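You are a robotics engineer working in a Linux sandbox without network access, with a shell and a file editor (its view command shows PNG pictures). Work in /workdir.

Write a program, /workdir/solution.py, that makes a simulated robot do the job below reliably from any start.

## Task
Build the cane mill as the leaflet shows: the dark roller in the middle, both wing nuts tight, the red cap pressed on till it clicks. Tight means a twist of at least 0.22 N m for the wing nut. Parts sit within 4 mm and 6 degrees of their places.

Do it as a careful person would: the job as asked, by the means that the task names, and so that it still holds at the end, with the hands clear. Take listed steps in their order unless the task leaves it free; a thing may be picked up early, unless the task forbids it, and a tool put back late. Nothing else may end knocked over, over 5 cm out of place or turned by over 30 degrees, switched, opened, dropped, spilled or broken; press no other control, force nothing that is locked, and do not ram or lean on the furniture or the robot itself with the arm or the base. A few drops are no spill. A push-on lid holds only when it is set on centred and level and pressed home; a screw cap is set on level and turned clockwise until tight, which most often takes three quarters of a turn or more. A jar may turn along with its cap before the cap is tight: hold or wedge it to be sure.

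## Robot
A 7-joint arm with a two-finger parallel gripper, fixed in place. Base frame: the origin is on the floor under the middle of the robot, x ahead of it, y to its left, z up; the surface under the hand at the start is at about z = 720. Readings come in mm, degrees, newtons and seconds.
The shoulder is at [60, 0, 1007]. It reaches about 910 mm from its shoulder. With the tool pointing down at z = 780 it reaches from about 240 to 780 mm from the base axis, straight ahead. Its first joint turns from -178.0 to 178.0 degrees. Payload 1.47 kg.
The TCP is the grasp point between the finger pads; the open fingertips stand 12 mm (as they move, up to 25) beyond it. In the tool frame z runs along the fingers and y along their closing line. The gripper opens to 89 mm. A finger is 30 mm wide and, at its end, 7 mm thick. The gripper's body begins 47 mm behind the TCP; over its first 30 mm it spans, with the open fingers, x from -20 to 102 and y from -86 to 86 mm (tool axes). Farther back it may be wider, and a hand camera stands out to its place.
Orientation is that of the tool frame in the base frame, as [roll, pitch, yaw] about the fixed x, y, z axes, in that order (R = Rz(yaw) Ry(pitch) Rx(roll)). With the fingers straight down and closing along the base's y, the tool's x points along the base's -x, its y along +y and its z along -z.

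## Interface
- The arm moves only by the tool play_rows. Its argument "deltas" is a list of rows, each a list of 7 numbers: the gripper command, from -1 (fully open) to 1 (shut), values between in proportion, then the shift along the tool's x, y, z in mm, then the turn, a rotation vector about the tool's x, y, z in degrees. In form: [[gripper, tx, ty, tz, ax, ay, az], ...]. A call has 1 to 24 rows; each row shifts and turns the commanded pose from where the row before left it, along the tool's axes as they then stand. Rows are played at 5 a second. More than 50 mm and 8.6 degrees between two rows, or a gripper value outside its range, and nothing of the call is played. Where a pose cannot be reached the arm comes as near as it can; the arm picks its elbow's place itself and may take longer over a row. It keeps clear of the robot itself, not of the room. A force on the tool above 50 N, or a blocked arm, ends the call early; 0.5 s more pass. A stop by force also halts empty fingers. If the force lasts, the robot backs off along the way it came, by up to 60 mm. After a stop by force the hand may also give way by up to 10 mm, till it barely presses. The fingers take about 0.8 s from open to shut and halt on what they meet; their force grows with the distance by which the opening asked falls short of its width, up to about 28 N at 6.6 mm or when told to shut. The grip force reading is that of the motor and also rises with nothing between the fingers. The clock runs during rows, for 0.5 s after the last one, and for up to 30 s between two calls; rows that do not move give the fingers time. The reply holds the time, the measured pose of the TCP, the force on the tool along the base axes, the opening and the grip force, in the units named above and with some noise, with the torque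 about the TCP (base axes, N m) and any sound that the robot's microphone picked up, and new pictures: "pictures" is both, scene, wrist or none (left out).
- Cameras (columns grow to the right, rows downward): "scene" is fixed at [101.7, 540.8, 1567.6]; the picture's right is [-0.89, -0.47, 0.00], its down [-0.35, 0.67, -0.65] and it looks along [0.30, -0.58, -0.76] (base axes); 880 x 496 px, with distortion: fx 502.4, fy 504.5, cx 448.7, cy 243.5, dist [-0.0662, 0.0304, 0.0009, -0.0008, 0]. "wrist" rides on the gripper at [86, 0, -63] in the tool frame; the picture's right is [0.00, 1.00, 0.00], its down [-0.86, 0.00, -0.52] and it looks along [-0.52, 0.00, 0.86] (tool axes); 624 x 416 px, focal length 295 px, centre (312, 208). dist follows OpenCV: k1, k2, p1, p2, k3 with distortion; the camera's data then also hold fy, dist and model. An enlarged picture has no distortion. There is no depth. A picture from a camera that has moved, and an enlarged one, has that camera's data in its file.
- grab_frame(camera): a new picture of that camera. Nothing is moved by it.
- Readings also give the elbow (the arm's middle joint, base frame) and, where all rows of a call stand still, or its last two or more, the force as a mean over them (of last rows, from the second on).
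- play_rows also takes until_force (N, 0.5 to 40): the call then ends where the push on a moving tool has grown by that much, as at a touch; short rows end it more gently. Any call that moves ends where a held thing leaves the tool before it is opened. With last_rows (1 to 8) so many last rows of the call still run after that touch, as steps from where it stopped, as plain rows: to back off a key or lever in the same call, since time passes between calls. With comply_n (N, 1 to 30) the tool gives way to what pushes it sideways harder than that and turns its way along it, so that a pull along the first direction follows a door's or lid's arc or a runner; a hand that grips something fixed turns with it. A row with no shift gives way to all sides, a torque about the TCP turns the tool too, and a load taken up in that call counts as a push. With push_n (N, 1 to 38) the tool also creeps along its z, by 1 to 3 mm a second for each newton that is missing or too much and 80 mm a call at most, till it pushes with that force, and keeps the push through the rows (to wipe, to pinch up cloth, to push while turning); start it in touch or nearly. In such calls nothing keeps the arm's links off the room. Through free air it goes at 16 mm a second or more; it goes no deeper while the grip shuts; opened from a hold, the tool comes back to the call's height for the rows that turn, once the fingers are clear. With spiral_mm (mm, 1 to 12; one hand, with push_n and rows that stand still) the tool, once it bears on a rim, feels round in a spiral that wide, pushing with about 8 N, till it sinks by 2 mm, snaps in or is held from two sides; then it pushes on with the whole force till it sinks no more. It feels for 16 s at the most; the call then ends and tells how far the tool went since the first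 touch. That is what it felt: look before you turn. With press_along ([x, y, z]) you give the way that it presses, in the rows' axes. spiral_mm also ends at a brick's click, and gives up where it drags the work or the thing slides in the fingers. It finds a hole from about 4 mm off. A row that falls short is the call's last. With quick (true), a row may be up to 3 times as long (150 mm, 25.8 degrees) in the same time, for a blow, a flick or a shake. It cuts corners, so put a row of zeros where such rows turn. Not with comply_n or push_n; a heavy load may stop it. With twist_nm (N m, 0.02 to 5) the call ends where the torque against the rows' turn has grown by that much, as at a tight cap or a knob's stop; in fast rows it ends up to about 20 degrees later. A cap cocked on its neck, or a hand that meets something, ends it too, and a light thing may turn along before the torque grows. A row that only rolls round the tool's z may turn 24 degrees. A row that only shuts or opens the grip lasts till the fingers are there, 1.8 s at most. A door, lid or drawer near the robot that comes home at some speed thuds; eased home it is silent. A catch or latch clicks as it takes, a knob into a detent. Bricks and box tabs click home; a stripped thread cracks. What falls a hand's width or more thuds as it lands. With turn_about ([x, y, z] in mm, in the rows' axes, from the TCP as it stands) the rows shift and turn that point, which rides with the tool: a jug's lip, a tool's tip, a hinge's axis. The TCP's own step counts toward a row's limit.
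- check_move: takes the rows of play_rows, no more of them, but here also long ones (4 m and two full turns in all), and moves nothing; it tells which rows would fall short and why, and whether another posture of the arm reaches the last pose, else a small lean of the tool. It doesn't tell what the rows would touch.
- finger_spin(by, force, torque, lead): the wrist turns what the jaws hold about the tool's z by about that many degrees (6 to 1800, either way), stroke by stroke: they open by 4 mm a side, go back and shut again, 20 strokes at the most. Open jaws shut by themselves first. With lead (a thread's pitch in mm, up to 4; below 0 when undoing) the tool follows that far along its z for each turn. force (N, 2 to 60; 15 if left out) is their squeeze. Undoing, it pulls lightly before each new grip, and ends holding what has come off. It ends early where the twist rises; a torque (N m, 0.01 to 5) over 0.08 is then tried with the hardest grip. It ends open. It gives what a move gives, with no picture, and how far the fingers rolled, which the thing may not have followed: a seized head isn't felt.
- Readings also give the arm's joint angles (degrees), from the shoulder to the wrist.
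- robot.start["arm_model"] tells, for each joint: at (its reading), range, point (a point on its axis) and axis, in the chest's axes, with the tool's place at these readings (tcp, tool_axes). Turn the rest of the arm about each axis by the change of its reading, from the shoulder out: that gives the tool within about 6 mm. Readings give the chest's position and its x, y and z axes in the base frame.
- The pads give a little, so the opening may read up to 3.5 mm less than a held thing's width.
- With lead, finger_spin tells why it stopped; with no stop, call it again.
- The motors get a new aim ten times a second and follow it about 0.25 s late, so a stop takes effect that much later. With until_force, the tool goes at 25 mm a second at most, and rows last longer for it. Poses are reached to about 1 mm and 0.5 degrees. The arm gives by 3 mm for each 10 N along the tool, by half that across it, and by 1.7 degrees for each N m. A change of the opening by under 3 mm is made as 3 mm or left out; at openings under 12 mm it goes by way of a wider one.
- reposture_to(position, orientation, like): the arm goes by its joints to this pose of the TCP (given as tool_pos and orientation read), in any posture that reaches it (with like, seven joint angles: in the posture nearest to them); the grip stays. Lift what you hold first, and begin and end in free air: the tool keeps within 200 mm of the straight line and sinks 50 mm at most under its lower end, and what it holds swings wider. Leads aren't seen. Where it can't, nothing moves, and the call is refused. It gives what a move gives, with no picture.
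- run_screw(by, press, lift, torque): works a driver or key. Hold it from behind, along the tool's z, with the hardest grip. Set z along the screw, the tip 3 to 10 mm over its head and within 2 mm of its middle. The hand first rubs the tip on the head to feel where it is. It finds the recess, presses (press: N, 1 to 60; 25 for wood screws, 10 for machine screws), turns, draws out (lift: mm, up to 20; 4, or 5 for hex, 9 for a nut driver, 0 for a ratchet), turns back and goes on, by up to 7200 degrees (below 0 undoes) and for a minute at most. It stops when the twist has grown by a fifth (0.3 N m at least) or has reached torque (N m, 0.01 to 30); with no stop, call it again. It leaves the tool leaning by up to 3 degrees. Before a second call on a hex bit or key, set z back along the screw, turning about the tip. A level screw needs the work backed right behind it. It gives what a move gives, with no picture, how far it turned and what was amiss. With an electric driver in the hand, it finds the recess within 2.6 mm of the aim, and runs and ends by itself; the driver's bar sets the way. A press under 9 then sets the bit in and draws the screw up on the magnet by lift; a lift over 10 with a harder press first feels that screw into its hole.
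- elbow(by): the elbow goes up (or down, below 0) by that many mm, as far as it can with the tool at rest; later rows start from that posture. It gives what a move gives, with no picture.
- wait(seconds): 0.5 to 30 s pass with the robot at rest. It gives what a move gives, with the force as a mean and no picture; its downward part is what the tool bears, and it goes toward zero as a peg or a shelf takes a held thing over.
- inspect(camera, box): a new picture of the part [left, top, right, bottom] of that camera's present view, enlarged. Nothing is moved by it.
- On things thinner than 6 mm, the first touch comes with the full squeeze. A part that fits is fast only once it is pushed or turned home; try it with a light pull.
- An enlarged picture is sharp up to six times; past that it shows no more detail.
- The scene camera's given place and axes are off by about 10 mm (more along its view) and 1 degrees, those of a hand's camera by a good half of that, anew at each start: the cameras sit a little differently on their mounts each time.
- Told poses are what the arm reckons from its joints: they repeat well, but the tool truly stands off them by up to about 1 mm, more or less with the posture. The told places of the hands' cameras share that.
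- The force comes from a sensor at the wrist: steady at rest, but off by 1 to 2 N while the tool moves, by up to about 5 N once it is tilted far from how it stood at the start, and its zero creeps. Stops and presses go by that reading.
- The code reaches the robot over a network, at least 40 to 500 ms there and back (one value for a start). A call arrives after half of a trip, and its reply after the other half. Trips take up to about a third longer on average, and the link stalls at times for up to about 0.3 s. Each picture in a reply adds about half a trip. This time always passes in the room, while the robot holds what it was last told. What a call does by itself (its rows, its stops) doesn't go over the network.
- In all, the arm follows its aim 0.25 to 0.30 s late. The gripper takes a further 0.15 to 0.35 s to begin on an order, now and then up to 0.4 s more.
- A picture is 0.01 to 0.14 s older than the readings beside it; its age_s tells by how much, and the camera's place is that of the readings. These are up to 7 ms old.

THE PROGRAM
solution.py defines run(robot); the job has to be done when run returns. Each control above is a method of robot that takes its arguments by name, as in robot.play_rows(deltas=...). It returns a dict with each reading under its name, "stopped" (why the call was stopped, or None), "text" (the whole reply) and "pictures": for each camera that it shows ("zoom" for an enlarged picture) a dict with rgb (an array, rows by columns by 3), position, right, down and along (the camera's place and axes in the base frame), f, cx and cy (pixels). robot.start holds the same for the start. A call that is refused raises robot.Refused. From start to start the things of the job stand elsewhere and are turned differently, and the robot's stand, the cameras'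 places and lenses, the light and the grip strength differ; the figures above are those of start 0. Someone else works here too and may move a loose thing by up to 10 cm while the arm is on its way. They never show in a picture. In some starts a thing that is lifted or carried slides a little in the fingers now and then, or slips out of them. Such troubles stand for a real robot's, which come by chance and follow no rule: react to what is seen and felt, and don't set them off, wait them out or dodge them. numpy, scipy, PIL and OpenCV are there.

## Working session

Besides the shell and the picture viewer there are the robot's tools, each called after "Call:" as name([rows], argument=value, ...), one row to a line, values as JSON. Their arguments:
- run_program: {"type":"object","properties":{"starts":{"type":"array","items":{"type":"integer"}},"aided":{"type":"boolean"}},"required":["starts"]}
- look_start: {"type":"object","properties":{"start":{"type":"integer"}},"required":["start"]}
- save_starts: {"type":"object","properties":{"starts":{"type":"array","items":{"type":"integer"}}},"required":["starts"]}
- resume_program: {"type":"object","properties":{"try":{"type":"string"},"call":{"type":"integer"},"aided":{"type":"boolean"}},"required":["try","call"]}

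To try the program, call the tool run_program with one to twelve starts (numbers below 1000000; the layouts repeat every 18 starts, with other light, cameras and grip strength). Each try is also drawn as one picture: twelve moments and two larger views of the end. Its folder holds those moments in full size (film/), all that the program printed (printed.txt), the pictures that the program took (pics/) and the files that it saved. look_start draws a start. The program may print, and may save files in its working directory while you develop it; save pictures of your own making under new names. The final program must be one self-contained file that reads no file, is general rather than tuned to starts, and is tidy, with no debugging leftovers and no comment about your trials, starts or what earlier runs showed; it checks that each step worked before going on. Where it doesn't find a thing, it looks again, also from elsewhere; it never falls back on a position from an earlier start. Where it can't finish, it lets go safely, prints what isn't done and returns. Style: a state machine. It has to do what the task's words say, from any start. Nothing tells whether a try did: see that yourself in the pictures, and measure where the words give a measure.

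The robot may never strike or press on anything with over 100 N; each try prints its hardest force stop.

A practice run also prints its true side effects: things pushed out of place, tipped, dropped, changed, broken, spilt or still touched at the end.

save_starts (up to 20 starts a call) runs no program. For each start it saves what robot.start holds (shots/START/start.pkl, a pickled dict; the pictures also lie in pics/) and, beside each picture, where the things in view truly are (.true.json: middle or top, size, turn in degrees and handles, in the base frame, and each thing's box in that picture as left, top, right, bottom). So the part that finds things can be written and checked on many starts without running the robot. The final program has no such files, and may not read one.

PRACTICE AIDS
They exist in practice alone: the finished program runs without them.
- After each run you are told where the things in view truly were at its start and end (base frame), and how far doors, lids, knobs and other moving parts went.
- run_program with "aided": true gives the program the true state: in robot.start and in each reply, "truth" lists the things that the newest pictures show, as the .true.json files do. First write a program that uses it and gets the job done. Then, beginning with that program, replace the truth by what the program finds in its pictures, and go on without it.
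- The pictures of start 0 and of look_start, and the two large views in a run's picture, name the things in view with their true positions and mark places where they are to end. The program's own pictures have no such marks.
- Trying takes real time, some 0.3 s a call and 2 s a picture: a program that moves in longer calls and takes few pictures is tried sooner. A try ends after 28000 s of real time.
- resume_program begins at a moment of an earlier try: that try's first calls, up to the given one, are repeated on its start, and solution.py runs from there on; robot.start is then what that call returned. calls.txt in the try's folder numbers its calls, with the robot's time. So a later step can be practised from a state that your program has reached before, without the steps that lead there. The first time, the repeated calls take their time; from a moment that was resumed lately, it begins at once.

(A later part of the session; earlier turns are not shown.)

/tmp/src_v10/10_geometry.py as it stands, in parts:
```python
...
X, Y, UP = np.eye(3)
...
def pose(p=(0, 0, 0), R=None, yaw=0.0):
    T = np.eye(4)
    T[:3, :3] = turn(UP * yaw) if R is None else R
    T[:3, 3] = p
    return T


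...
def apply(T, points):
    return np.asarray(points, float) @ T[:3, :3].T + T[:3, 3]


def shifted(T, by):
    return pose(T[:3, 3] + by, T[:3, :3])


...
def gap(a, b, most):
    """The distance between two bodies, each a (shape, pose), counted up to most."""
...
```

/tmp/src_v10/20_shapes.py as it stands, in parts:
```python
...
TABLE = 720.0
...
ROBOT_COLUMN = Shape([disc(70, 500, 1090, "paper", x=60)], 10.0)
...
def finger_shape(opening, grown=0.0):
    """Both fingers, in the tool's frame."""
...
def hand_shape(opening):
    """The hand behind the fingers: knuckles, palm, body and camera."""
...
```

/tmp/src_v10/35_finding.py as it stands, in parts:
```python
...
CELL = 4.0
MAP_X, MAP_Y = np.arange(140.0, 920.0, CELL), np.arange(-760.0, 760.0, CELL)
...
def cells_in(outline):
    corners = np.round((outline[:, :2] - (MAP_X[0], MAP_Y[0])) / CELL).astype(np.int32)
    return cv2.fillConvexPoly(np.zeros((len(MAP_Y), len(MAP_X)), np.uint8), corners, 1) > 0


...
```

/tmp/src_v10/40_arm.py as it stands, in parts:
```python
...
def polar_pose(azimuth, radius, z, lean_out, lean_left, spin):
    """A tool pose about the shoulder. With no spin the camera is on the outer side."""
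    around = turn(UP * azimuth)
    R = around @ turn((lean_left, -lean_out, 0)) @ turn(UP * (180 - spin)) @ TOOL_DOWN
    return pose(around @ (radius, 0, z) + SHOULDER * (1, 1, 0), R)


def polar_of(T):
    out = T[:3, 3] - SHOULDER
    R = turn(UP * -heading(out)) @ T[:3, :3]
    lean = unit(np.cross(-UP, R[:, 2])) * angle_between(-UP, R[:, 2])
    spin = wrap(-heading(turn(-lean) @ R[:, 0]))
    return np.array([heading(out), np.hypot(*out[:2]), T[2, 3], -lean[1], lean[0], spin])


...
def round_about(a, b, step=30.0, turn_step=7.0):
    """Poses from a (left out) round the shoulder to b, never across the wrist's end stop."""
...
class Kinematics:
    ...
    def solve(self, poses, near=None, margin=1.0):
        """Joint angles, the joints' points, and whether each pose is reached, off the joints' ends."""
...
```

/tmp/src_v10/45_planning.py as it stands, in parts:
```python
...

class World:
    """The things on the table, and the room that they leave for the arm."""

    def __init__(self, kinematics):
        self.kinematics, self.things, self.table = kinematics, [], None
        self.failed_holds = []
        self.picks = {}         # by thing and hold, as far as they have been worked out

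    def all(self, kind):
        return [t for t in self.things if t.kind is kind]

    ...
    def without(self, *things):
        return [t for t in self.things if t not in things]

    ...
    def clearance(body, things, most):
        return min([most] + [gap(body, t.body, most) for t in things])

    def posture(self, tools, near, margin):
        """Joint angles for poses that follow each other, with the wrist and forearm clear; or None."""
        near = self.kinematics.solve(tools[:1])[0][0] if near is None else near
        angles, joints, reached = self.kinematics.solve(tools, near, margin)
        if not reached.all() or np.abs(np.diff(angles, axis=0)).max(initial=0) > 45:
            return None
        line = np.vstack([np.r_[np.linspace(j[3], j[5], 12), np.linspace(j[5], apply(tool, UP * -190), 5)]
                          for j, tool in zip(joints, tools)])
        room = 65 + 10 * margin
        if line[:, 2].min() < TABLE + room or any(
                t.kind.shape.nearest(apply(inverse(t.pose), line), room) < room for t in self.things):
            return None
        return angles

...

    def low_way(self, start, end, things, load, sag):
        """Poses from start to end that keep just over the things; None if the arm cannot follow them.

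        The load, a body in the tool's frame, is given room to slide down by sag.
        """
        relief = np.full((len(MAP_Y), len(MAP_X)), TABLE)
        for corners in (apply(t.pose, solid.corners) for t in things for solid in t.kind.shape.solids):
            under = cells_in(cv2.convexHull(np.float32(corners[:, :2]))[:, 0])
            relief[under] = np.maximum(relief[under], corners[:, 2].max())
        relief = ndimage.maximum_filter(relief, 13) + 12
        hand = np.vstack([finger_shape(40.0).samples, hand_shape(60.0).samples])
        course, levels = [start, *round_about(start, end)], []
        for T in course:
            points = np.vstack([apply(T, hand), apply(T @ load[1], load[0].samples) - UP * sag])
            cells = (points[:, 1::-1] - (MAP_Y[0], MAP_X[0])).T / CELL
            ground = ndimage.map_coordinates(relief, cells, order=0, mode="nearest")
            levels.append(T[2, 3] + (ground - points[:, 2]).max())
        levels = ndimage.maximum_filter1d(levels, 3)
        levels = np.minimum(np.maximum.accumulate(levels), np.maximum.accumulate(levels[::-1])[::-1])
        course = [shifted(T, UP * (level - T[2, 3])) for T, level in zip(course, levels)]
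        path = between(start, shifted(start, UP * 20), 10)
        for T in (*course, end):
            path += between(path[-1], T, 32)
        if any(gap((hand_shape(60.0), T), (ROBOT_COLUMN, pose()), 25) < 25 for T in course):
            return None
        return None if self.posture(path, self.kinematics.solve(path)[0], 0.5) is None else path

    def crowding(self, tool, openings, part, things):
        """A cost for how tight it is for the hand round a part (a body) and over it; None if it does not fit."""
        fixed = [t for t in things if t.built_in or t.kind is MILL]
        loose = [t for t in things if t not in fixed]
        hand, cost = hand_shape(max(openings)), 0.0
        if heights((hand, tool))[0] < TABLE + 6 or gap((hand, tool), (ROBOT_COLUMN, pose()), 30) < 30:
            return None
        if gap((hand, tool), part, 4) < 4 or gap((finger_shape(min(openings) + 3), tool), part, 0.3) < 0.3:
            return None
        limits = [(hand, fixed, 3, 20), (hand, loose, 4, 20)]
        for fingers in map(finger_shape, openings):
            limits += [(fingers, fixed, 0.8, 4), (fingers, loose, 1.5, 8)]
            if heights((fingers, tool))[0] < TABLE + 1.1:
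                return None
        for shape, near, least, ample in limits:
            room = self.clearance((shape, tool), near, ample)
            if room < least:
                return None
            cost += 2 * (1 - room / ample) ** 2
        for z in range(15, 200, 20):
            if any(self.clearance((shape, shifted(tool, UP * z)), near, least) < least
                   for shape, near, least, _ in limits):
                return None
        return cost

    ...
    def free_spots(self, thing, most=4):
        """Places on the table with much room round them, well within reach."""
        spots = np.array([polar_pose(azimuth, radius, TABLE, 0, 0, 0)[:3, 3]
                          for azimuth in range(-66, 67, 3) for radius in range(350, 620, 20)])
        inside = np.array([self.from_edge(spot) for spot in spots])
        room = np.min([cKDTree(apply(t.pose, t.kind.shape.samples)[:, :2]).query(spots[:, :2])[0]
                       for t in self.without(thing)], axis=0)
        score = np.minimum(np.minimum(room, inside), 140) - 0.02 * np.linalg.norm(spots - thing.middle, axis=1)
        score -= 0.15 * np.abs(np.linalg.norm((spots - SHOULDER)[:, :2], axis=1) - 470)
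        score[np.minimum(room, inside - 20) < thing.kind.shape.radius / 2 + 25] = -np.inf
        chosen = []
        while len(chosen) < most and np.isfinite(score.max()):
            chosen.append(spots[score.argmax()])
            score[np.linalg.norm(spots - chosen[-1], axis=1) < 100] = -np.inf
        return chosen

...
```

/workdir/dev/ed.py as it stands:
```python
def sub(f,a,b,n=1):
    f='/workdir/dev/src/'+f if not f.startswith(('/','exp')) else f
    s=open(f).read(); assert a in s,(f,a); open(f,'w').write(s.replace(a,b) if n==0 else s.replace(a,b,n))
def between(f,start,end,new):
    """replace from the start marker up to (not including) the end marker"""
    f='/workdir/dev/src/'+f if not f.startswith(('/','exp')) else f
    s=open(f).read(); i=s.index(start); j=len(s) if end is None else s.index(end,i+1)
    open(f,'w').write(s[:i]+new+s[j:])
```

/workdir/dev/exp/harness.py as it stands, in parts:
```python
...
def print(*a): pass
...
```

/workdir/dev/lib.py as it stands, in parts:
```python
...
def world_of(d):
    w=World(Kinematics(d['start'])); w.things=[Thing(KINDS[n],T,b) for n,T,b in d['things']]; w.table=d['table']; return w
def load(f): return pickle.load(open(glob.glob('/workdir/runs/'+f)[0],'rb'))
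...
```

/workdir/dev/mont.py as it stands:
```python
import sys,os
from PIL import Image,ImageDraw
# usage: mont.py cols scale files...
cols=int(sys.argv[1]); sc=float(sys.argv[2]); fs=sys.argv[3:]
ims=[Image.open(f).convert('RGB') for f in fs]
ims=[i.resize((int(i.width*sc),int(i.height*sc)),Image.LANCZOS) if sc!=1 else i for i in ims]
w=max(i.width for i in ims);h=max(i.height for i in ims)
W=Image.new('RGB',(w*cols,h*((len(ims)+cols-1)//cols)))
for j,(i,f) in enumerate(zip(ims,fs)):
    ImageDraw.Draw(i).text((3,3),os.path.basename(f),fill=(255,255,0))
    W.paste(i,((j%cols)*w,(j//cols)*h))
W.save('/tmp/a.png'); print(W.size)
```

```bash
cd /workdir/dev; sed -n '/^class Solid/,/^class Shape/p' src/10_geometry.py | head -75; sed -n 18,60p src/35_finding.py; sed -n 1,30p plantest.py; ./v.sh 046_start113 566 582 2>/dev/null | cut -c1-200
```

```text
class Solid:
    """A convex, anticlockwise outline drawn out along z, with or without a through hole."""

    def __init__(self, outline, z0, z1, paint, hole=None, frame=np.eye(4)):
        self.outline, self.z0, self.z1 = np.asarray(outline, float), z0, z1
        self.paint, self.hole, self.frame = paint, hole, frame
        self.corners = apply(frame, [(*p, z) for z in (z0, z1) for p in self.outline])
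        self.faces = self._planes(self.outline, [(0, 0, 1, z1), (0, 0, -1, -z0)])
        self.hole_faces = None if hole is None else self._planes(hole, [])

    def _planes(self, outline, ends):
        n = side_normals(outline)
        planes = np.array([*np.c_[n, np.sum(n[:, :2] * outline, 1)], *ends])
        n = planes[:, :3] @ self.frame[:3, :3].T
        return n, planes[:, 3] + n @ self.frame[:3, 3]

    def edges(self, spacing):
        """Samples on the edges: rows of point, direction, both faces' normals, sharpness."""
        rows = []
        for outline, sign in ((self.outline, 1), (self.hole, -1)):
            if outline is None:
                continue
            normals, sharp = sign * side_normals(outline), len(outline) < 12
            for i, (a, b) in enumerate(zip(outline, np.roll(outline, -1, 0))):
                lines = [((*a, self.z1), (*b, self.z1), UP, True),
                         ((*a, self.z0), (*b, self.z0), -UP, True)]
                if sign > 0:
                    lines.append(((*a, self.z0), (*a, self.z1), normals[i - 1], sharp))
                for start, end, other, is_sharp in lines:
                    run = np.subtract(end, start)
                    count = max(1, int(round(np.linalg.norm(run) / spacing)))
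                    for t in (np.arange(count) + 0.5) / count:
                        rows.append([*(start + t * run), *unit(run), *normals[i], *other, is_sharp])
        rows = np.array(rows, float)
        for k in range(0, 12, 3):
            rows[:, k:k + 3] = rows[:, k:k + 3] @ self.frame[:3, :3].T
        rows[:, :3] += self.frame[:3, 3]
        return rows

    def blocks(self, points, eye):
        """Which of the points this solid hides from the eye."""
        rays = unit(eye - points)

        def span(normals, offsets):
            rate = rays @ normals.T
            rate[np.abs(rate) < 1e-9] = 1e-9
            t = (offsets - points @ normals.T) / rate
            return np.where(rate < 0, t, -1e9).max(1), np.where(rate > 0, t, 1e9).min(1)

        enter, leave = span(*self.faces)
        enter = np.maximum(enter, 0.0)
        leave = np.minimum(leave, np.linalg.norm(eye - points, axis=1))
        through = leave - enter
        if self.hole is not None:
            h0, h1 = span(*self.hole_faces)
            through -= np.maximum(0.0, np.minimum(leave, h1) - np.maximum(enter, h0))
        return through > 0.8

    def distance(self, points):
        """Distance of the points from the solid with its hole filled; below 0 inside."""
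        d = points @ self.faces[0].T - self.faces[1]
        side, end = d[:, :-2].max(1), d[:, -2:].max(1)
        return np.where((side > 0) & (end > 0), np.hypot(side, end), np.maximum(side, end))


def box(x0, x1, y0, y1, z0, z1, paint):
    return Solid(rect(x0, x1, y0, y1), z0, z1, paint)


def disc(r, z0, z1, paint, bore=None, x=0.0, y=0.0):
    return Solid(circle(r, x, y), z0, z1, paint, None if bore is None else circle(bore, x, y))


class Shape:
ALIKE = {"wood": ("dark", "brass"), "yellow": ("brass", "wood"), "brass": ("wood", "dark"),
         "black": ("steel",), "steel": ("black",), "plate": ("dark",), "paper": tuple(PAINTS)}
SOFTNESS = (0.06, 0.015, 0.012)
CELL = 4.0
MAP_X, MAP_Y = np.arange(140.0, 920.0, CELL), np.arange(-760.0, 760.0, CELL)
SEARCH_RADIUS = 130.0


def bits(*paints):
    return np.uint16(sum(1 << k for k, paint in enumerate(PAINTS) if paint in paints))


def colours(view):
    light, warmth, green_over_blue = cv2.split(view.tones)
    return cv2.merge([light, warmth, green_over_blue - warmth])


def warp_to_map(view, image, z):
    """A picture as it falls on the map's cells at the level z."""
    cells = np.array([[CELL, 0, MAP_X[0]], [0, CELL, MAP_Y[0]], [0, 0, z], [0, 0, 1]])
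    lens = np.array([[view.f, 0, view.centre[0]], [0, view.f, view.centre[1]], [0, 0, 1]])
    return cv2.warpPerspective(image, lens @ (inverse(view.camera) @ cells)[:3],
                               (len(MAP_X), len(MAP_Y)), flags=cv2.INTER_LINEAR | cv2.WARP_INVERSE_MAP)


def cells_near(point, radius):
    return np.hypot(*np.meshgrid(MAP_X - point[0], MAP_Y - point[1])) < radius


def cells_in(outline):
    corners = np.round((outline[:, :2] - (MAP_X[0], MAP_Y[0])) / CELL).astype(np.int32)
    return cv2.fillConvexPoly(np.zeros((len(MAP_Y), len(MAP_X)), np.uint8), corners, 1) > 0


def table_hue(views):
    """The commonest hue in the middle of the workplace."""
    x, y = np.meshgrid(MAP_X, MAP_Y)
    middle = (np.abs(x - 480) < 170) & (np.abs(y) < 400)
    tones = np.vstack([warp_to_map(v, colours(v), TABLE)[middle] for v in views])
    return np.median(tones[tones[:, 0] > np.median(tones[tones[:, 0] > 3, 0]), 1:], axis=0)


def best_views(views, shape, T, others=(), most=4, least=0.0):
exec(open('/workdir/dev/lib.py').read())
np.set_printoptions(precision=0)
def lean(T): return angle_between(T[:3,2],-UP)
def desc(p):
    h=p.hold; return f'g{-1 if h.rough else p.thing.kind.grips.index(h.grip)} hc{h.cost:.1f} c{p.cost:.1f} L{lean(p.pick):.0f}/{lean(p.drop):.0f}'
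def layout(s):
    he,L,table=pickle.load(open(f'survey/found{s}.pkl','rb'))
    st=pickle.load(open(f'/workdir/shots/{s}/start.pkl','rb'))
    w=World(Kinematics(st)); w.table=table
    w.things=[Thing(KINDS[n],T) for n,T in L if n!='leaflet']; mill=w.all(MILL)[0]
    if s!=9: w.things.append(Thing(SHEET,mill.pose@pose((165,-30,0))))
    return w,mill
def settle(p):
    T=p.drop@inverse(p.hold.tool); k=p.thing.kind; t=angle_between(T[:3,2],UP); m=apply(T,k.shape.middle)
    if 1<t<k.rights+1:
        R=turn(unit(np.cross(T[:3,2],UP))*t)@T[:3,:3]; return resting(k.shape,R,*m[:2])
    if k is NUTS and abs(t-90)<1: return resting(k.shape,T[:3,:3]@turn(UP*(19 if abs(T[2,0])<.1 else 0)),*m[:2])
    return T
def do_step(w,mill,step):
    goal=mill.pose@step.place; out=''; t1=time.time()
    for n in range(5):
        try: p,b=w.plan_for(step,goal)
        except Trouble: out+=f' NO PLAN {[(t.middle,round(t.tilt)) for t in w.loose(step.kind)]}'; p=None; break
        if b: out+=f' build {desc(p)}'; break
        T=p.drop@inverse(p.hold.tool); out+=f' {p.thing.middle[:2]}@{p.thing.tilt:.0f}>{angle_between(T[:3,2],UP):.0f} {desc(p)};'; p.thing.pose=settle(p)
    else: out+=' LOOP'
    t=p.thing if p else (w.loose(step.kind)+[Thing(step.kind,goal)])[0]; t.pose=goal if not p or not b else shifted(p.drop@inverse(p.hold.tool),-UP*step.release); t.built_in=True
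    return out+f' {time.time()-t1:.0f}s',n,p
def one(s):
    w,mill=layout(s); out=f'== {s}\n'; t0=time.time()
  566 review wing0.78 moved []
  567 repo -> at [549.7 226.9 1001.3] F [0.2 0.2 -1.1] w 88.90 
  568 10r z39 -> at [383.5 149.6 839.6] e[0.1 0. -0.] F [0.3 0.1 -1.1] w 88.90 
  569 fit wing_nut s 0.80 d(tool) [0.2 -0.3 -0.4] rot [-0.4 -0.2 1.3]
  569 fit wing_nut s 0.77 d(tool) [-0.3 0.8 -0.6] rot [0.2 0.1 1.2]
  569 fit wing_nut s 0.66 d(tool) [1.7 -0.7 3.1] rot [-0.3 0.1 1.5]
  569 fit wing_nut s 0.36 d(tool) [-0.1 0.2 0.8] rot [1.3 -2. -1.]
  569 fit wing_nut s 0.87 d(tool) [-0. -0.1 0.] rot [0. -0. 0.]
569 PICK right wing nut
  570 3r z0 -> at [383.5 149.7 839.7] e[0.1 0.1 0.1] F [0.4 0.5 -1.] w 58.90 
  571 1r z-0 -> at [382.7 150.2 839.9] e[-0.5 0.1 -0.1] F [0.6 0.4 -0.8] w 58.90 
  572 13r z75 {uf: 8} -> at [383.4 151. 749.8] e[0.2 0.9 -0.2] F [0.4 0. -0.6] Mz 0.04 w 58.90 
  573 3r z0 -> at [383.2 150.9 749.9] e[0. 0.8 -0.1] F [0.4 0.1 -0.5] Mz 0.04 w 43.70 
573 SET_DOWN right wing nut
  way HIGH
573 TROUBLE in set_down: there is no free way for the arm
573 RECOVER right wing nut
  574 4r z0 -> part [-127.1 195.7 9.8] yaw 127.5 tilt 90.2 e[0. 0.8 -0.1] F [0.3 0. -0.5] Mz 0.04 w 43.70 
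574 LAY_DOWN right wing nut
  575 24r z-196 {uf: 10} -> part [-127.5 194.8 243.5] yaw 127.9 tilt 90.0 e[-0.3 -0.2 0.1] F [0.2 0.4 -1.2] w 43.70 
  576 1r z-8 {uf: 10} -> part [-127.3 195. 253.5] yaw 127.9 tilt 90.0 e[-0.1 -0. 0.4] F [0.3 0.4 -1.2] w 43.70 
  577 repo -> part [-106.3 364.6 253.1] yaw 144.6 tilt 90.1 F [0.2 0.4 -0.8] w 43.70 
  578 24r z100 {uf: 4} -> part [-106.4 363.9 133.9] yaw 144.6 tilt 90.1 e[-0.3 -0.3 0.1] F [0.5 0.2 -0.9] w 43.70 
  579 24r z100 {uf: 4} -> part [-106.1 363.7 14.8] yaw 144.6 tilt 90.1 e[0. -0.6 0.2] F [0.5 0.2 -0.9] Mz 0.03 w 43.70 
  580 7r z29 {uf: 4} -> part [-106.4 363.5 11.2] yaw 144.6 tilt 90.1 F [0.2 0.2 -0.4] w 43.70 @3: touch
  581 3r z0 -> at [409. 313.8 751.4] e[-0.3 -0.7 0.1] F [0.5 0.4 -0.7] w 50.70 
  582 10r z-210 -> at [409.5 315. 1001.] e[0.2 0.5 -0.6] F [0.4 0.1 -0.6] w 50.70 
582 SEARCH right wing nut
```

```bash
cd /workdir/dev; python - <<'E'
from ed import *
sub('45_planning.py','''        if not reached.all() or np.abs(np.diff(angles, axis=0)).max(initial=0) > 45:
            return None
''','''        swirls = np.abs(np.diff(angles, axis=0)).max(initial=0) > 45        # as where the wrist is straight
        if not reached.all() or swirls and margin >= 1:
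            return None
''')
between('45_planning.py','    def low_way(self','    def crowding(self','''    def low_way(self, start, end, things, load, sag):
        """The lowest way from start to end that keeps over the things; None if the arm cannot follow any.

        The load, a body in the tool's frame, is given room to slide down by sag.
        """
        ground, ways = ndimage.maximum_filter(relief(things), 13) + 12, []
        hand = np.vstack([finger_shape(40.0).samples, hand_shape(60.0).samples])

        def level_for(T):
            points = np.vstack([apply(T, hand), apply(T @ load[1], load[0].samples) - UP * sag])
            cells = (points[:, 1::-1] - (MAP_Y[0], MAP_X[0])).T / CELL
            return T[2, 3] + (ndimage.map_coordinates(ground, cells, order=0, mode="nearest") - points[:, 2]).max()

        for radius in (np.inf, 580, 500, 420):      # straight on, or by way of places nearer to the robot
            course = [start]
            for azimuth, out, *rest in map(polar_of, (start, end)):
                course += round_about(course[-1], polar_pose(azimuth, min(out, radius), *rest))
            course += round_about(course[-1], end)
            levels = ndimage.maximum_filter1d([level_for(T) for T in course], 3)
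            levels = np.minimum(np.maximum.accumulate(levels), np.maximum.accumulate(levels[::-1])[::-1])
            path = between(start, shifted(start, UP * 20), 10)
            for T in (*(shifted(T, UP * (level - T[2, 3])) for T, level in zip(course, levels)), end):
                path += between(path[-1], T, 32)
            ways.append(path)
        for path in sorted(ways, key=lambda way: sum((T[2, 3] - TABLE) ** 2 for T in way)):
            if (all(gap((hand_shape(60.0), T), (ROBOT_COLUMN, pose()), 25) >= 25 for T in path)
                    and self.posture(path, self.kinematics.solve(path)[0], 0.5) is not None):
                return path
        return None

''')
sub('45_planning.py','''class World:
''','''def relief(things):
    """The level of the things' tops in each cell of the map."""
    levels, cells = np.full((len(MAP_Y), len(MAP_X)), TABLE), np.dstack(np.meshgrid(MAP_X, MAP_Y))
    for T, solid in ((t.pose, solid) for t in things for solid in t.kind.shape.solids):
        corners, normals = apply(T, solid.corners), solid.faces[0] @ T[:3, :3].T
        under = cells_in(cv2.convexHull(np.float32(corners[:, :2]))[:, 0])
        roof = np.c_[normals, solid.faces[1] + normals @ T[:3, 3]][normals[:, 2] > 0.3]
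        tops = ((roof[:, 3] - cells[under] @ roof[:, :2].T) / roof[:, 2]).min(1)
        levels[under] = np.maximum(levels[under], tops)
    return levels


class World:
''')
E
cat > t3_.py <<'E'
from lib import *
for c in pickle.load(open('high.pkl','rb')):
    w=world_of(c['snap']); t=w.things[c['index']]; load=(t.kind.shape,c['grasp']); t0=time.time(); others=w.without(t)
    p=w.low_way(c['start'],c['end'],others,load,15); dt=time.time()-t0
    if p:
        mid=[T for T in p if min(np.linalg.norm((T-E)[:2,3]) for E in (p[0],p[-1]))>3]
        worst=min([99]+[w.clearance(b,others,40) for T in mid for b in ((hand_shape(40.),T),(finger_shape(40.),T),(load[0],T@load[1]))])
    print(c['job'][0][9:],t.kind.name,polar_of(c['start'])[[0,1]].round().astype(int),p and f'n{len(p)} zmax {max(T[2,3] for T in p)-TABLE:.0f} rmin {min(polar_of(T)[1] for T in p):.0f} clear {worst:.0f} {dt:.1f}s')
E
python t3_.py | sed 's/  */ /g'
```

```text
100 pillar [-25 648] n27 zmax 260 rmin 438 clear 28 0.2s
100 wing nut [ -7 532] n35 zmax 184 rmin 457 clear 21 0.2s
100 wing nut [ 54 456] n15 zmax 65 rmin 456 clear 40 0.1s
100 wing nut [ 53 456] n15 zmax 65 rmin 456 clear 40 0.1s
104 wing nut [ 13 387] n27 zmax 91 rmin 387 clear 29 0.1s
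104 gear [-33 702] n27 zmax 253 rmin 472 clear 27 0.1s
90 wing nut [ 39 480] n29 zmax 57 rmin 460 clear 40 0.1s
91 wing nut [ 26 451] n20 zmax 69 rmin 451 clear 40 0.1s
99 bush [ 38 697] n26 zmax 186 rmin 425 clear 20 0.1s
99 dark roller [ 15 585] n29 zmax 195 rmin 518 clear 25 0.1s
99 pillar [-19 691] n32 zmax 260 rmin 477 clear 27 0.1s
99 bush [ 29 786] n29 zmax 179 rmin 488 clear 27 0.1s
110 pale roller [ 48 549] n29 zmax 94 rmin 541 clear 40 0.1s
111 pillar [-38 754] n43 zmax 144 rmin 508 clear 19 0.1s
111 pillar [ 45 401] n24 zmax 93 rmin 369 clear 40 0.1s
111 bush [ 52 495] n49 zmax 242 rmin 420 clear 32 0.1s
111 wing nut [-17 376] n31 zmax 87 rmin 376 clear 22 0.1s
112 wing nut [ 18 267] n26 zmax 107 rmin 267 clear 21 0.1s
112 wing nut [ -6 174] n28 zmax 64 rmin 174 clear 34 0.1s
112 red cap [-31 467] n27 zmax 60 rmin 465 clear 40 0.1s
113 pillar [-21 664] n19 zmax 239 rmin 489 clear 27 0.1s
113 bush [ 24 685] n26 zmax 246 rmin 471 clear 26 0.1s
113 wing nut [-34 282] n27 zmax 77 rmin 282 clear 23 0.1s
113 wing nut [ 25 356] n33 zmax 63 rmin 356 clear 40 0.1s
113 wing nut [ 42 468] n15 zmax 65 rmin 468 clear 40 0.1s
114 pillar [-34 657] n29 zmax 260 rmin 427 clear 27 0.1s
114 wing nut [ 0 288] n22 zmax 80 rmin 288 clear 24 0.1s
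116 bush [ 29 726] n22 zmax 99 rmin 468 clear 27 0.1s
116 wing nut [ 45 235] n30 zmax 57 rmin 235 clear 39 0.1s
116 wing nut [ 53 457] n15 zmax 65 rmin 457 clear 40 0.1s
```

```bash
cd /workdir/dev; python - <<'E'
from ed import *
sub('45_planning.py','- 0.02 * np.linalg.norm(spots - thing.middle, axis=1)','- 0.05 * np.linalg.norm(spots - thing.middle, axis=1)')
E
W=190 ./v.sh 046_start112 800 915 | grep -vE "repo ->|review" | cut -c1-190 | head -120
```

```text
  800 fit gear s 0.87 d(tool) [-0.7 -0. 1.4] rot [-0.1 0.7 0.2]
  800 fit gear s 0.90 d(tool) [-0.1 -0.1 0.] rot [0. 0. 0.]
800 PICK right gear
  801 3r z0 -> at [606.8 -17.9 849.9] e[0.2 -0. 0.4] F [-1. -0.1 1.] w 42.80 
  802 1r z2 -> at [606.1 -18.3 848.4] e[0.1 -0. 0.4] F [-0.6 -0.2 0.6] w 42.80 
  803 13r z90 {uf: 8} -> at [606.2 -17.9 758.3] e[0.3 0.3 0.3] F [-1.1 -0.3 0.9] w 42.80 
  804 3r z0 -> at [606.1 -17.9 758.4] e[0.2 0.3 0.4] F [-1.1 -0.3 0.9] w 26.80 
804 SEAT right gear
  way low 35 z [89 211 333 268 252 252 252 252 222]
  805 24r z-214 -> part [119.8 -85.8 294.7] yaw -108.6 tilt 0.2 F [-1. 0.3 1.1] w 0.00 heard: thud | @12: the held thing left the tool
805 TROUBLE in seat: the gear did not arrive (stopped in row 12: the held thing left the tool; the commanded pose is now the measured one)
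805 RECOVER right gear
  806 4r z0 -> part [119.8 -85.8 294.7] yaw -108.5 tilt 0.1 e[0.1 0. 0.] F [-0.9 0.1 1.] w 0.00 
  807 3r z0 -> at [601.1 -15.6 1053.1] e[0.1 0. 0.] F [-0.9 0.1 1.] w 34.00 
  808 3r z0 -> at [601.1 -15.6 1053.1] e[0.1 0. 0.] F [-0.8 0.2 1.] w 34.00 
808 SEARCH right gear
  809 3r z0 -> at [601.1 -15.6 1053.1] e[0.1 0. 0.] F [-0.8 0.2 1.] w 88.80 
  found [gear [605.1 -15.9 731.]@0 s0.88] missing [] leads []
818 CHOOSE right gear
  plan gear [605.1 -15.9 731.]@0 build=True g0 hc0.0 c0.1 lean 0/0 spin -79/78 to [481.1 18.8 898.4]
818 LOCATE right gear
  823 7r z149 -> at [604.8 -16.4 848.1] e[-0.3 -0.5 0.2] F [-0.7 -0.1 0.7] w 88.80 
  824 fit gear s 0.82 d(tool) [-0. 0.1 -0.7] rot [0.1 0.1 -0.]
  824 fit gear s 0.90 d(tool) [-0.2 0.1 -0.] rot [-0. -0. 0.1]
824 PICK right gear
  825 3r z0 -> at [604.9 -16.3 848.5] e[-0.2 -0.4 0.6] F [-0.8 -0.1 1.1] w 43.20 
  826 1r z-1 -> at [604.9 -16.3 848.5] e[0.1 0.1 0.] F [-0.6 -0.2 1.] w 43.20 
  827 13r z90 {uf: 8} -> at [605.2 -16.8 758.9] e[0.3 -0.4 0.4] F [-0.8 0.2 1.] w 43.20 
  828 3r z0 -> at [605.1 -16.7 758.9] e[0.2 -0.3 0.4] F [-0.9 0.1 0.9] w 26.80 
828 SEAT right gear
  way low 36 z [89 211 333 284 252 252 252 252 252]
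  829 24r z-213 -> part [62.9 -66.6 213.7] yaw -178.9 tilt 0.2 e[0.3 -0.3 0.3] F [-0.8 -0.2 -0.6] w 26.80 
  830 14r z30 -> part [-0. -51.1 184.1] yaw 105.2 tilt 0.1 e[-0.1 0.2 0.5] F [-0.6 -0.1 -1.3] w 26.80 
  831 fit gear s 0.83 d(tool) [0.9 -0.8 -0.1] rot [0.1 0.2 0.2]
  832 fit x s 0.94 d(tool) [0.4 -0.6 -0.1] rot [-0. -0. -1.1]
  833 1r z13 -> part [0.6 -51.4 171.6] yaw 106.0 tilt 0.3 e[0. 0. 0.7] F [-0.7 -0.1 -0.6] w 26.80 
  834 8r z16 {uf: 6} -> part [0.7 -51.1 156.2] yaw 106.0 tilt 0.3 e[0.2 0.3 0.8] F [-1. 0.1 -0.8] w 26.80 
  835 2r z0 -> part [0.5 -51. 155.5] yaw 105.0 tilt 0.3 e[0.5 0.2 0.1] F [-1.2 0.2 -0.9] w 26.80 
  836 11r z20 {uf: 6} -> part [0.5 -50.7 140.7] yaw 105.0 tilt 0.3 F [-1.3 0.1 1.] w 26.80 @9: touch
  837 3r z0 -> at [481.5 19.6 898.9] e[0.4 0.5 0.2] F [-1. 0. 1.] w 34.00 
837 CHECK right gear
  838 6r z-99 -> at [480.8 19.4 998.3] e[-0.2 0.3 1.] F [-1. -0.1 0.9] w 34.00 
  840 4r z0 -> at [423.5 3.1 997.4] e[0.3 -0.2 0.1] F [-1.2 -0.1 0.8] w 34.00 
  841 fit gear s 0.79 d(tool) [1.1 -1.1 -1.] rot [0. -0.7 -0.1]
841 CHOOSE crank
  plan crank [260.7 -269.5 750.]@0 build=True g0 hc0.0 c0.4 lean 0/0 spin -74/9 to [481.1 69.8 910.]
841 LOCATE crank
  842 3r z0 -> at [423.7 3.2 997.4] e[0.5 -0.1 0.1] F [-0.7 -0.1 0.7] w 88.80 
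  847 7r z160 -> at [299.3 -248.7 837.6] e[0. 0.6 0.1] F [-0.7 -0.4 0.6] w 88.80 
  848 fit crank s 0.83 d(tool) [-0. 0.2 -0.3] rot [0. -0. 0.1]
  848 fit crank s 0.84 d(tool) [-0.2 0.2 0.] rot [0. -0. 0.]
848 PICK crank
  849 3r z0 -> at [299.3 -248.8 837.7] e[0. 0.5 0.2] F [-1.1 -0.2 1.1] w 40.00 
  850 1r z-0 -> at [299.3 -248.8 837.7] e[0.3 0.8 -0.2] F [-0.9 -0.3 1.1] w 40.00 
  851 13r z90 {uf: 8} -> at [299.1 -249.2 748.] e[0.1 0.4 0.1] F [-1.1 -0.2 0.9] w 40.00 
  852 3r z0 -> at [299.2 -249.3 748.] e[0.2 0.3 0.1] F [-0.9 -0.1 0.9] w 24.00 
852 SEAT crank
  way low 24 z [72 72 72 137 216 236 260 255]
  853 24r z-226 -> part [0.1 0.6 227.1] yaw 180.0 tilt 0.2 e[0.2 0.5 0.2] F [-0.9 0.1 0.] w 24.00 
  854 2r z0 -> part [0.1 0.2 226.9] yaw 180.0 tilt 0.2 e[0.2 0.1 0.] F [-0.9 -0.1 0.] w 24.00 
  855 fit crank s 0.95 d(tool) [0.5 0.9 -1.1] rot [0.1 0. 0.3]
  856 fit x s 0.90 d(tool) [1.7 0.6 -0.] rot [-0.1 0. 30.6]
  857 4r z33 -> part [2. -0.7 195.4] yaw 149.5 tilt 0.3 e[0.3 -0.1 0.4] F [-0.9 -0.1 0.1] w 24.00 
  858 12r z28 {uf: 6} -> part [1.4 -0.6 167.8] yaw 149.6 tilt 0.2 e[-0.4 0. 0.3] F [-1.1 0.3 0.3] w 24.00 
  859 5r z0 -> part [0.4 0.1 167.8] yaw 179.8 tilt 0.2 e[0.4 0. 0.3] F [-0.8 -0.2 0.6] Mz -0.04 w 24.00 
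  860 7r z10 {uf: 6} -> part [-0. 0. 164.6] yaw 179.8 tilt 0.2 F [-0.1 -0.3 -2.7] Mz -0.03 w 24.00 @4: touch
  861 3r z0 -> at [481.4 69.8 912.4] e[-0.1 -0.1 1.2] F [-1. -0.1 -0.2] w 31.60 
861 CHECK crank
  862 7r z-120 -> at [481.9 69.7 1033.] e[0.4 -0.2 1.5] F [-0.6 -0.1 0.8] w 31.60 
  864 4r z0 -> at [482.2 10.2 1032.6] e[0.4 0.3 1.1] F [-1. -0.5 0.9] w 31.60 
  865 fit crank s 0.29 d(tool) [-0.4 0.1 -0.6] rot [-0.3 -0.1 0.1]
865 TROUBLE in check: the crank is not in its place
865 RECOVER crank
  866 3r z0 -> at [482.2 10.2 1032.6] e[0.4 0.3 1.1] F [-1. -0.2 1.] w 31.60 
866 SEARCH crank
  867 3r z0 -> at [482.2 10.2 1032.6] e[0.4 0.3 1.1] F [-1. -0.2 1.] w 88.80 
  found [crank [437.5 77. 911.2]@5 s0.87] missing [] leads []
876 CHOOSE crank
  plan crank [437.5 77. 911.2]@5 build=True g0 hc0.0 c0.7 lean 5/0 spin 18/9 to [481.1 69.8 910.]
876 LOCATE crank
  881 4r z28 -> at [481.3 70.5 1001.8] e[0.8 0.3 -0.1] F [-0.6 -0.1 0.7] w 88.80 
  882 fit crank s 0.81 d(tool) [0.1 -0. -0.1] rot [-0. 0.1 0.3]
  882 fit crank s 0.81 d(tool) [-0.2 0.1 -0.] rot [0. 0. -0.1]
882 PICK crank
  883 3r z0 -> at [481.3 70.5 1002.] e[0.8 0.3 0.1] F [-0.8 -0.1 1.] w 39.60 
  884 1r z-0 -> at [480.7 69.5 1001.9] e[0.3 -0.5 -0.1] F [-0.8 0. 1.1] w 39.60 
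  885 13r z90 {uf: 8} -> at [480.3 70.1 912.2] e[-0.1 0.1 0.2] F [-0.8 -0.2 1.2] w 39.60 
  886 3r z0 -> at [480.3 70.2 912.3] e[-0.1 0.2 0.3] F [-0.8 0.1 1.3] w 24.00 
886 SEAT crank
  way low 8 z [237 261 261 261 260 255]
  887 10r z-62 -> part [0.3 0.3 227.] yaw -179.9 tilt 0.1 e[0.2 0.3 0.3] F [-0.7 -0. 0.5] w 24.00 
  888 fit crank s 0.93 d(tool) [0.8 0.8 -0.3] rot [0. 0.3 0.]
  889 fit x s 0.85 d(tool) [1.1 1. -0.1] rot [-0. -0. 9.]
  890 2r z32 -> part [0.9 -0.7 194.8] yaw 171.1 tilt 0.0 e[-0.2 0.3 -0.2] F [-0.9 -0.1 0.3] w 24.00 
  891 12r z28 {uf: 6} -> part [1.4 -0.6 167.8] yaw 171.2 tilt 0.0 e[0.3 0.4 0.3] F [-1.2 -0. 0.3] w 24.00 
  892 3r z0 -> part [0.5 0. 167.8] yaw 179.7 tilt 0.2 e[0.4 0.1 0.3] F [0.1 -0.7 0.5] w 24.00 
  893 7r z10 {uf: 6} -> part [0.9 0.1 163.9] yaw -179.9 tilt 0.2 F [-0.8 0.1 1.5] w 24.00 @5: touch
  894 3r z0 -> at [482.1 70. 910.9] e[0.8 0.2 0.1] F [-1. 0.1 1.1] w 31.60 
894 CHECK crank
  895 7r z-121 -> at [481.4 69.8 1032.] e[0.1 0. 0.5] F [-0.7 0.1 1.] w 31.60 
  897 4r z0 -> at [481.7 9.9 1031.2] e[0.3 0.1 -0.3] F [-0.9 -0.6 1.1] w 31.60 
  898 fit crank s 0.49 d(tool) [-0.5 -1.9 -0.] rot [0.9 1. 3.7]
898 CHOOSE red cap
  plan red cap [594.5 -196.7 726.2]@0 build=True g0 hc0.0 c0.0 lean 0/0 spin -5/-6 to [481.1 69.8 928.9]
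898 LOCATE red cap
  899 3r z0 -> at [481.8 10. 1031.2] e[0.4 0.2 -0.3] F [-0.9 -0.3 1.] w 88.80 
  904 8r z193 -> at [594.7 -196.7 838.5] e[0.2 0. 0.4] F [-0.6 -0.4 0.4] w 88.80 
  905 fit red_cap s 0.94 d(tool) [-0.3 -0.1 -0.5] rot [-0.2 -0.1 0.3]
  905 fit red_cap s 0.98 d(tool) [-0.3 0.1 -0.] rot [0. 0. -0.]
905 PICK red cap
  906 3r z0 -> at [594.5 -196.6 838.2] e[0. 0.1 0.1] F [-0.9 -0.2 0.8] w 36.40 
  907 1r z-0 -> at [594. -196.5 838.1] e[0.2 -0.2 -0.3] F [-0.9 -0.1 0.8] w 36.40 
  908 13r z90 {uf: 8} -> at [594.2 -196.2 748.6] e[0.4 0.2 0.2] F [-0.6 -0.1 0.9] w 36.40 
  909 3r z0 -> at [594.1 -196.2 748.6] e[0.3 0.2 0.2] F [-0.6 -0.1 1.] w 20.80 
909 SEAT red cap
  way low 22 z [79 140 202 232 232 232 232 232 242 242]
  910 24r z-208 -> part [0. 0.1 208.2] yaw -164.9 tilt 0.1 e[0.3 0.3 0.1] F [-0.5 -0.4 1.] w 3.20 
  911 fit red_cap s 0.25 d(tool) [1. 0.9 0.2] rot [-0.1 0. 0.]
911 TROUBLE in seat: the red cap was not seen in the hand
911 RECOVER red cap
```

```bash
cd /workdir/dev; R=../runs/046_start112; ls $R/ov_0[789]* $R/ov_1* | xargs -n1 basename | tr '\n' ' '; python mont.py 4 0.55 $R/ov_0794_gear.jpg $R/ov_0832_x.jpg $R/ov_0841_gear.jpg $R/ov_0856_x.jpg $R/ov_0865_crank.jpg $R/ov_0882_crank.jpg $R/ov_0889_x.jpg $R/ov_0898_crank.jpg 2>&1 | tail -1; grep -E "fit (x|gear|crank) " $R/log.txt | tail -24 | cut -c1-100
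```

```text
ov_0731_wing_nut.jpg ov_0738_gear.jpg ov_0745_gear.jpg ov_0746_x.jpg ov_0770_gear.jpg ov_0777_gear.jpg ov_0783_gear.jpg ov_0784_x.jpg ov_0793_gear.jpg ov_0800_gear.jpg ov_0824_gear.jpg ov_0831_gear.jpg ov_0832_x.jpg ov_0841_gear.jpg ov_0848_crank.jpg ov_0855_crank.jpg ov_0856_x.jpg ov_0865_crank.jpg ov_0882_crank.jpg ov_0888_crank.jpg ov_0889_x.jpg ov_0898_crank.jpg ov_0905_red_cap.jpg ov_0911_red_cap.jpg ov_0935_red_cap.jpg ov_0941_red_cap.jpg ov_0961_red_cap.jpg ov_0995_red_cap.jpg ov_1001_red_cap.jpg ov_1021_red_cap.jpg ov_1027_red_cap.jpg ov_1047_red_cap.jpg ov_1053_red_cap.jpg ov_1073_red_cap.jpg ov_1079_red_cap.jpg ov_1099_red_cap.jpg ov_1105_red_cap.jpg ov_1125_red_cap.jpg ov_1131_red_cap.jpg ov_1151_red_cap.jpg ov_1157_red_cap.jpg ov_1177_red_cap.jpg ov_1183_red_cap.jpg ov_1203_red_cap.jpg ov_1209_red_cap.jpg ov_1229_red_cap.jpg ov_1235_red_cap.jpg ov_1255_red_cap.jpg ov_1262_red_cap.jpg ov_1282_red_cap.jpg ov_1290_red_cap.jpg ov_1310_red_cap.jpg ov_1316_red_cap.jpg ov_1331_red_cap.jpg FileNotFoundError: [Errno 2] No such file or directory: '../runs/046_start112/ov_0794_gear.jpg'
  746 fit x s 0.90 d(tool) [2. 0.6 -0.] rot [-0. 0. -0.1]
  770 fit gear s 0.81 d(tool) [1.8 0.3 -0.5] rot [0.2 -0. 1.5]
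  777 fit gear s 0.84 d(tool) [-0.1 0.3 -0.3] rot [-0. 0. 0.]
  777 fit gear s 0.89 d(tool) [-0.1 -0.2 -0.] rot [0. 0. -0.1]
  783 fit gear s 0.84 d(tool) [-0. 0.7 -1.] rot [0.1 0.1 0.1]
  784 fit x s 0.87 d(tool) [-0.6 1.1 -0.1] rot [0. -0. -0.8]
  793 fit gear s 0.85 d(tool) [-0.1 1.6 -1.9] rot [-0.1 -0.3 -0.3]
  800 fit gear s 0.87 d(tool) [-0.7 -0. 1.4] rot [-0.1 0.7 0.2]
  800 fit gear s 0.90 d(tool) [-0.1 -0.1 0.] rot [0. 0. 0.]
  824 fit gear s 0.82 d(tool) [-0. 0.1 -0.7] rot [0.1 0.1 -0.]
  824 fit gear s 0.90 d(tool) [-0.2 0.1 -0.] rot [-0. -0. 0.1]
  831 fit gear s 0.83 d(tool) [0.9 -0.8 -0.1] rot [0.1 0.2 0.2]
  832 fit x s 0.94 d(tool) [0.4 -0.6 -0.1] rot [-0. -0. -1.1]
  841 fit gear s 0.79 d(tool) [1.1 -1.1 -1.] rot [0. -0.7 -0.1]
  848 fit crank s 0.83 d(tool) [-0. 0.2 -0.3] rot [0. -0. 0.1]
  848 fit crank s 0.84 d(tool) [-0.2 0.2 0.] rot [0. -0. 0.]
  855 fit crank s 0.95 d(tool) [0.5 0.9 -1.1] rot [0.1 0. 0.3]
  856 fit x s 0.90 d(tool) [1.7 0.6 -0.] rot [-0.1 0. 30.6]
  865 fit crank s 0.29 d(tool) [-0.4 0.1 -0.6] rot [-0.3 -0.1 0.1]
  882 fit crank s 0.81 d(tool) [0.1 -0. -0.1] rot [-0. 0.1 0.3]
  882 fit crank s 0.81 d(tool) [-0.2 0.1 -0.] rot [0. 0. -0.1]
  888 fit crank s 0.93 d(tool) [0.8 0.8 -0.3] rot [0. 0.3 0.]
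  889 fit x s 0.85 d(tool) [1.1 1. -0.1] rot [-0. -0. 9.]
  898 fit crank s 0.49 d(tool) [-0.5 -1.9 -0.] rot [0.9 1. 3.7]
```

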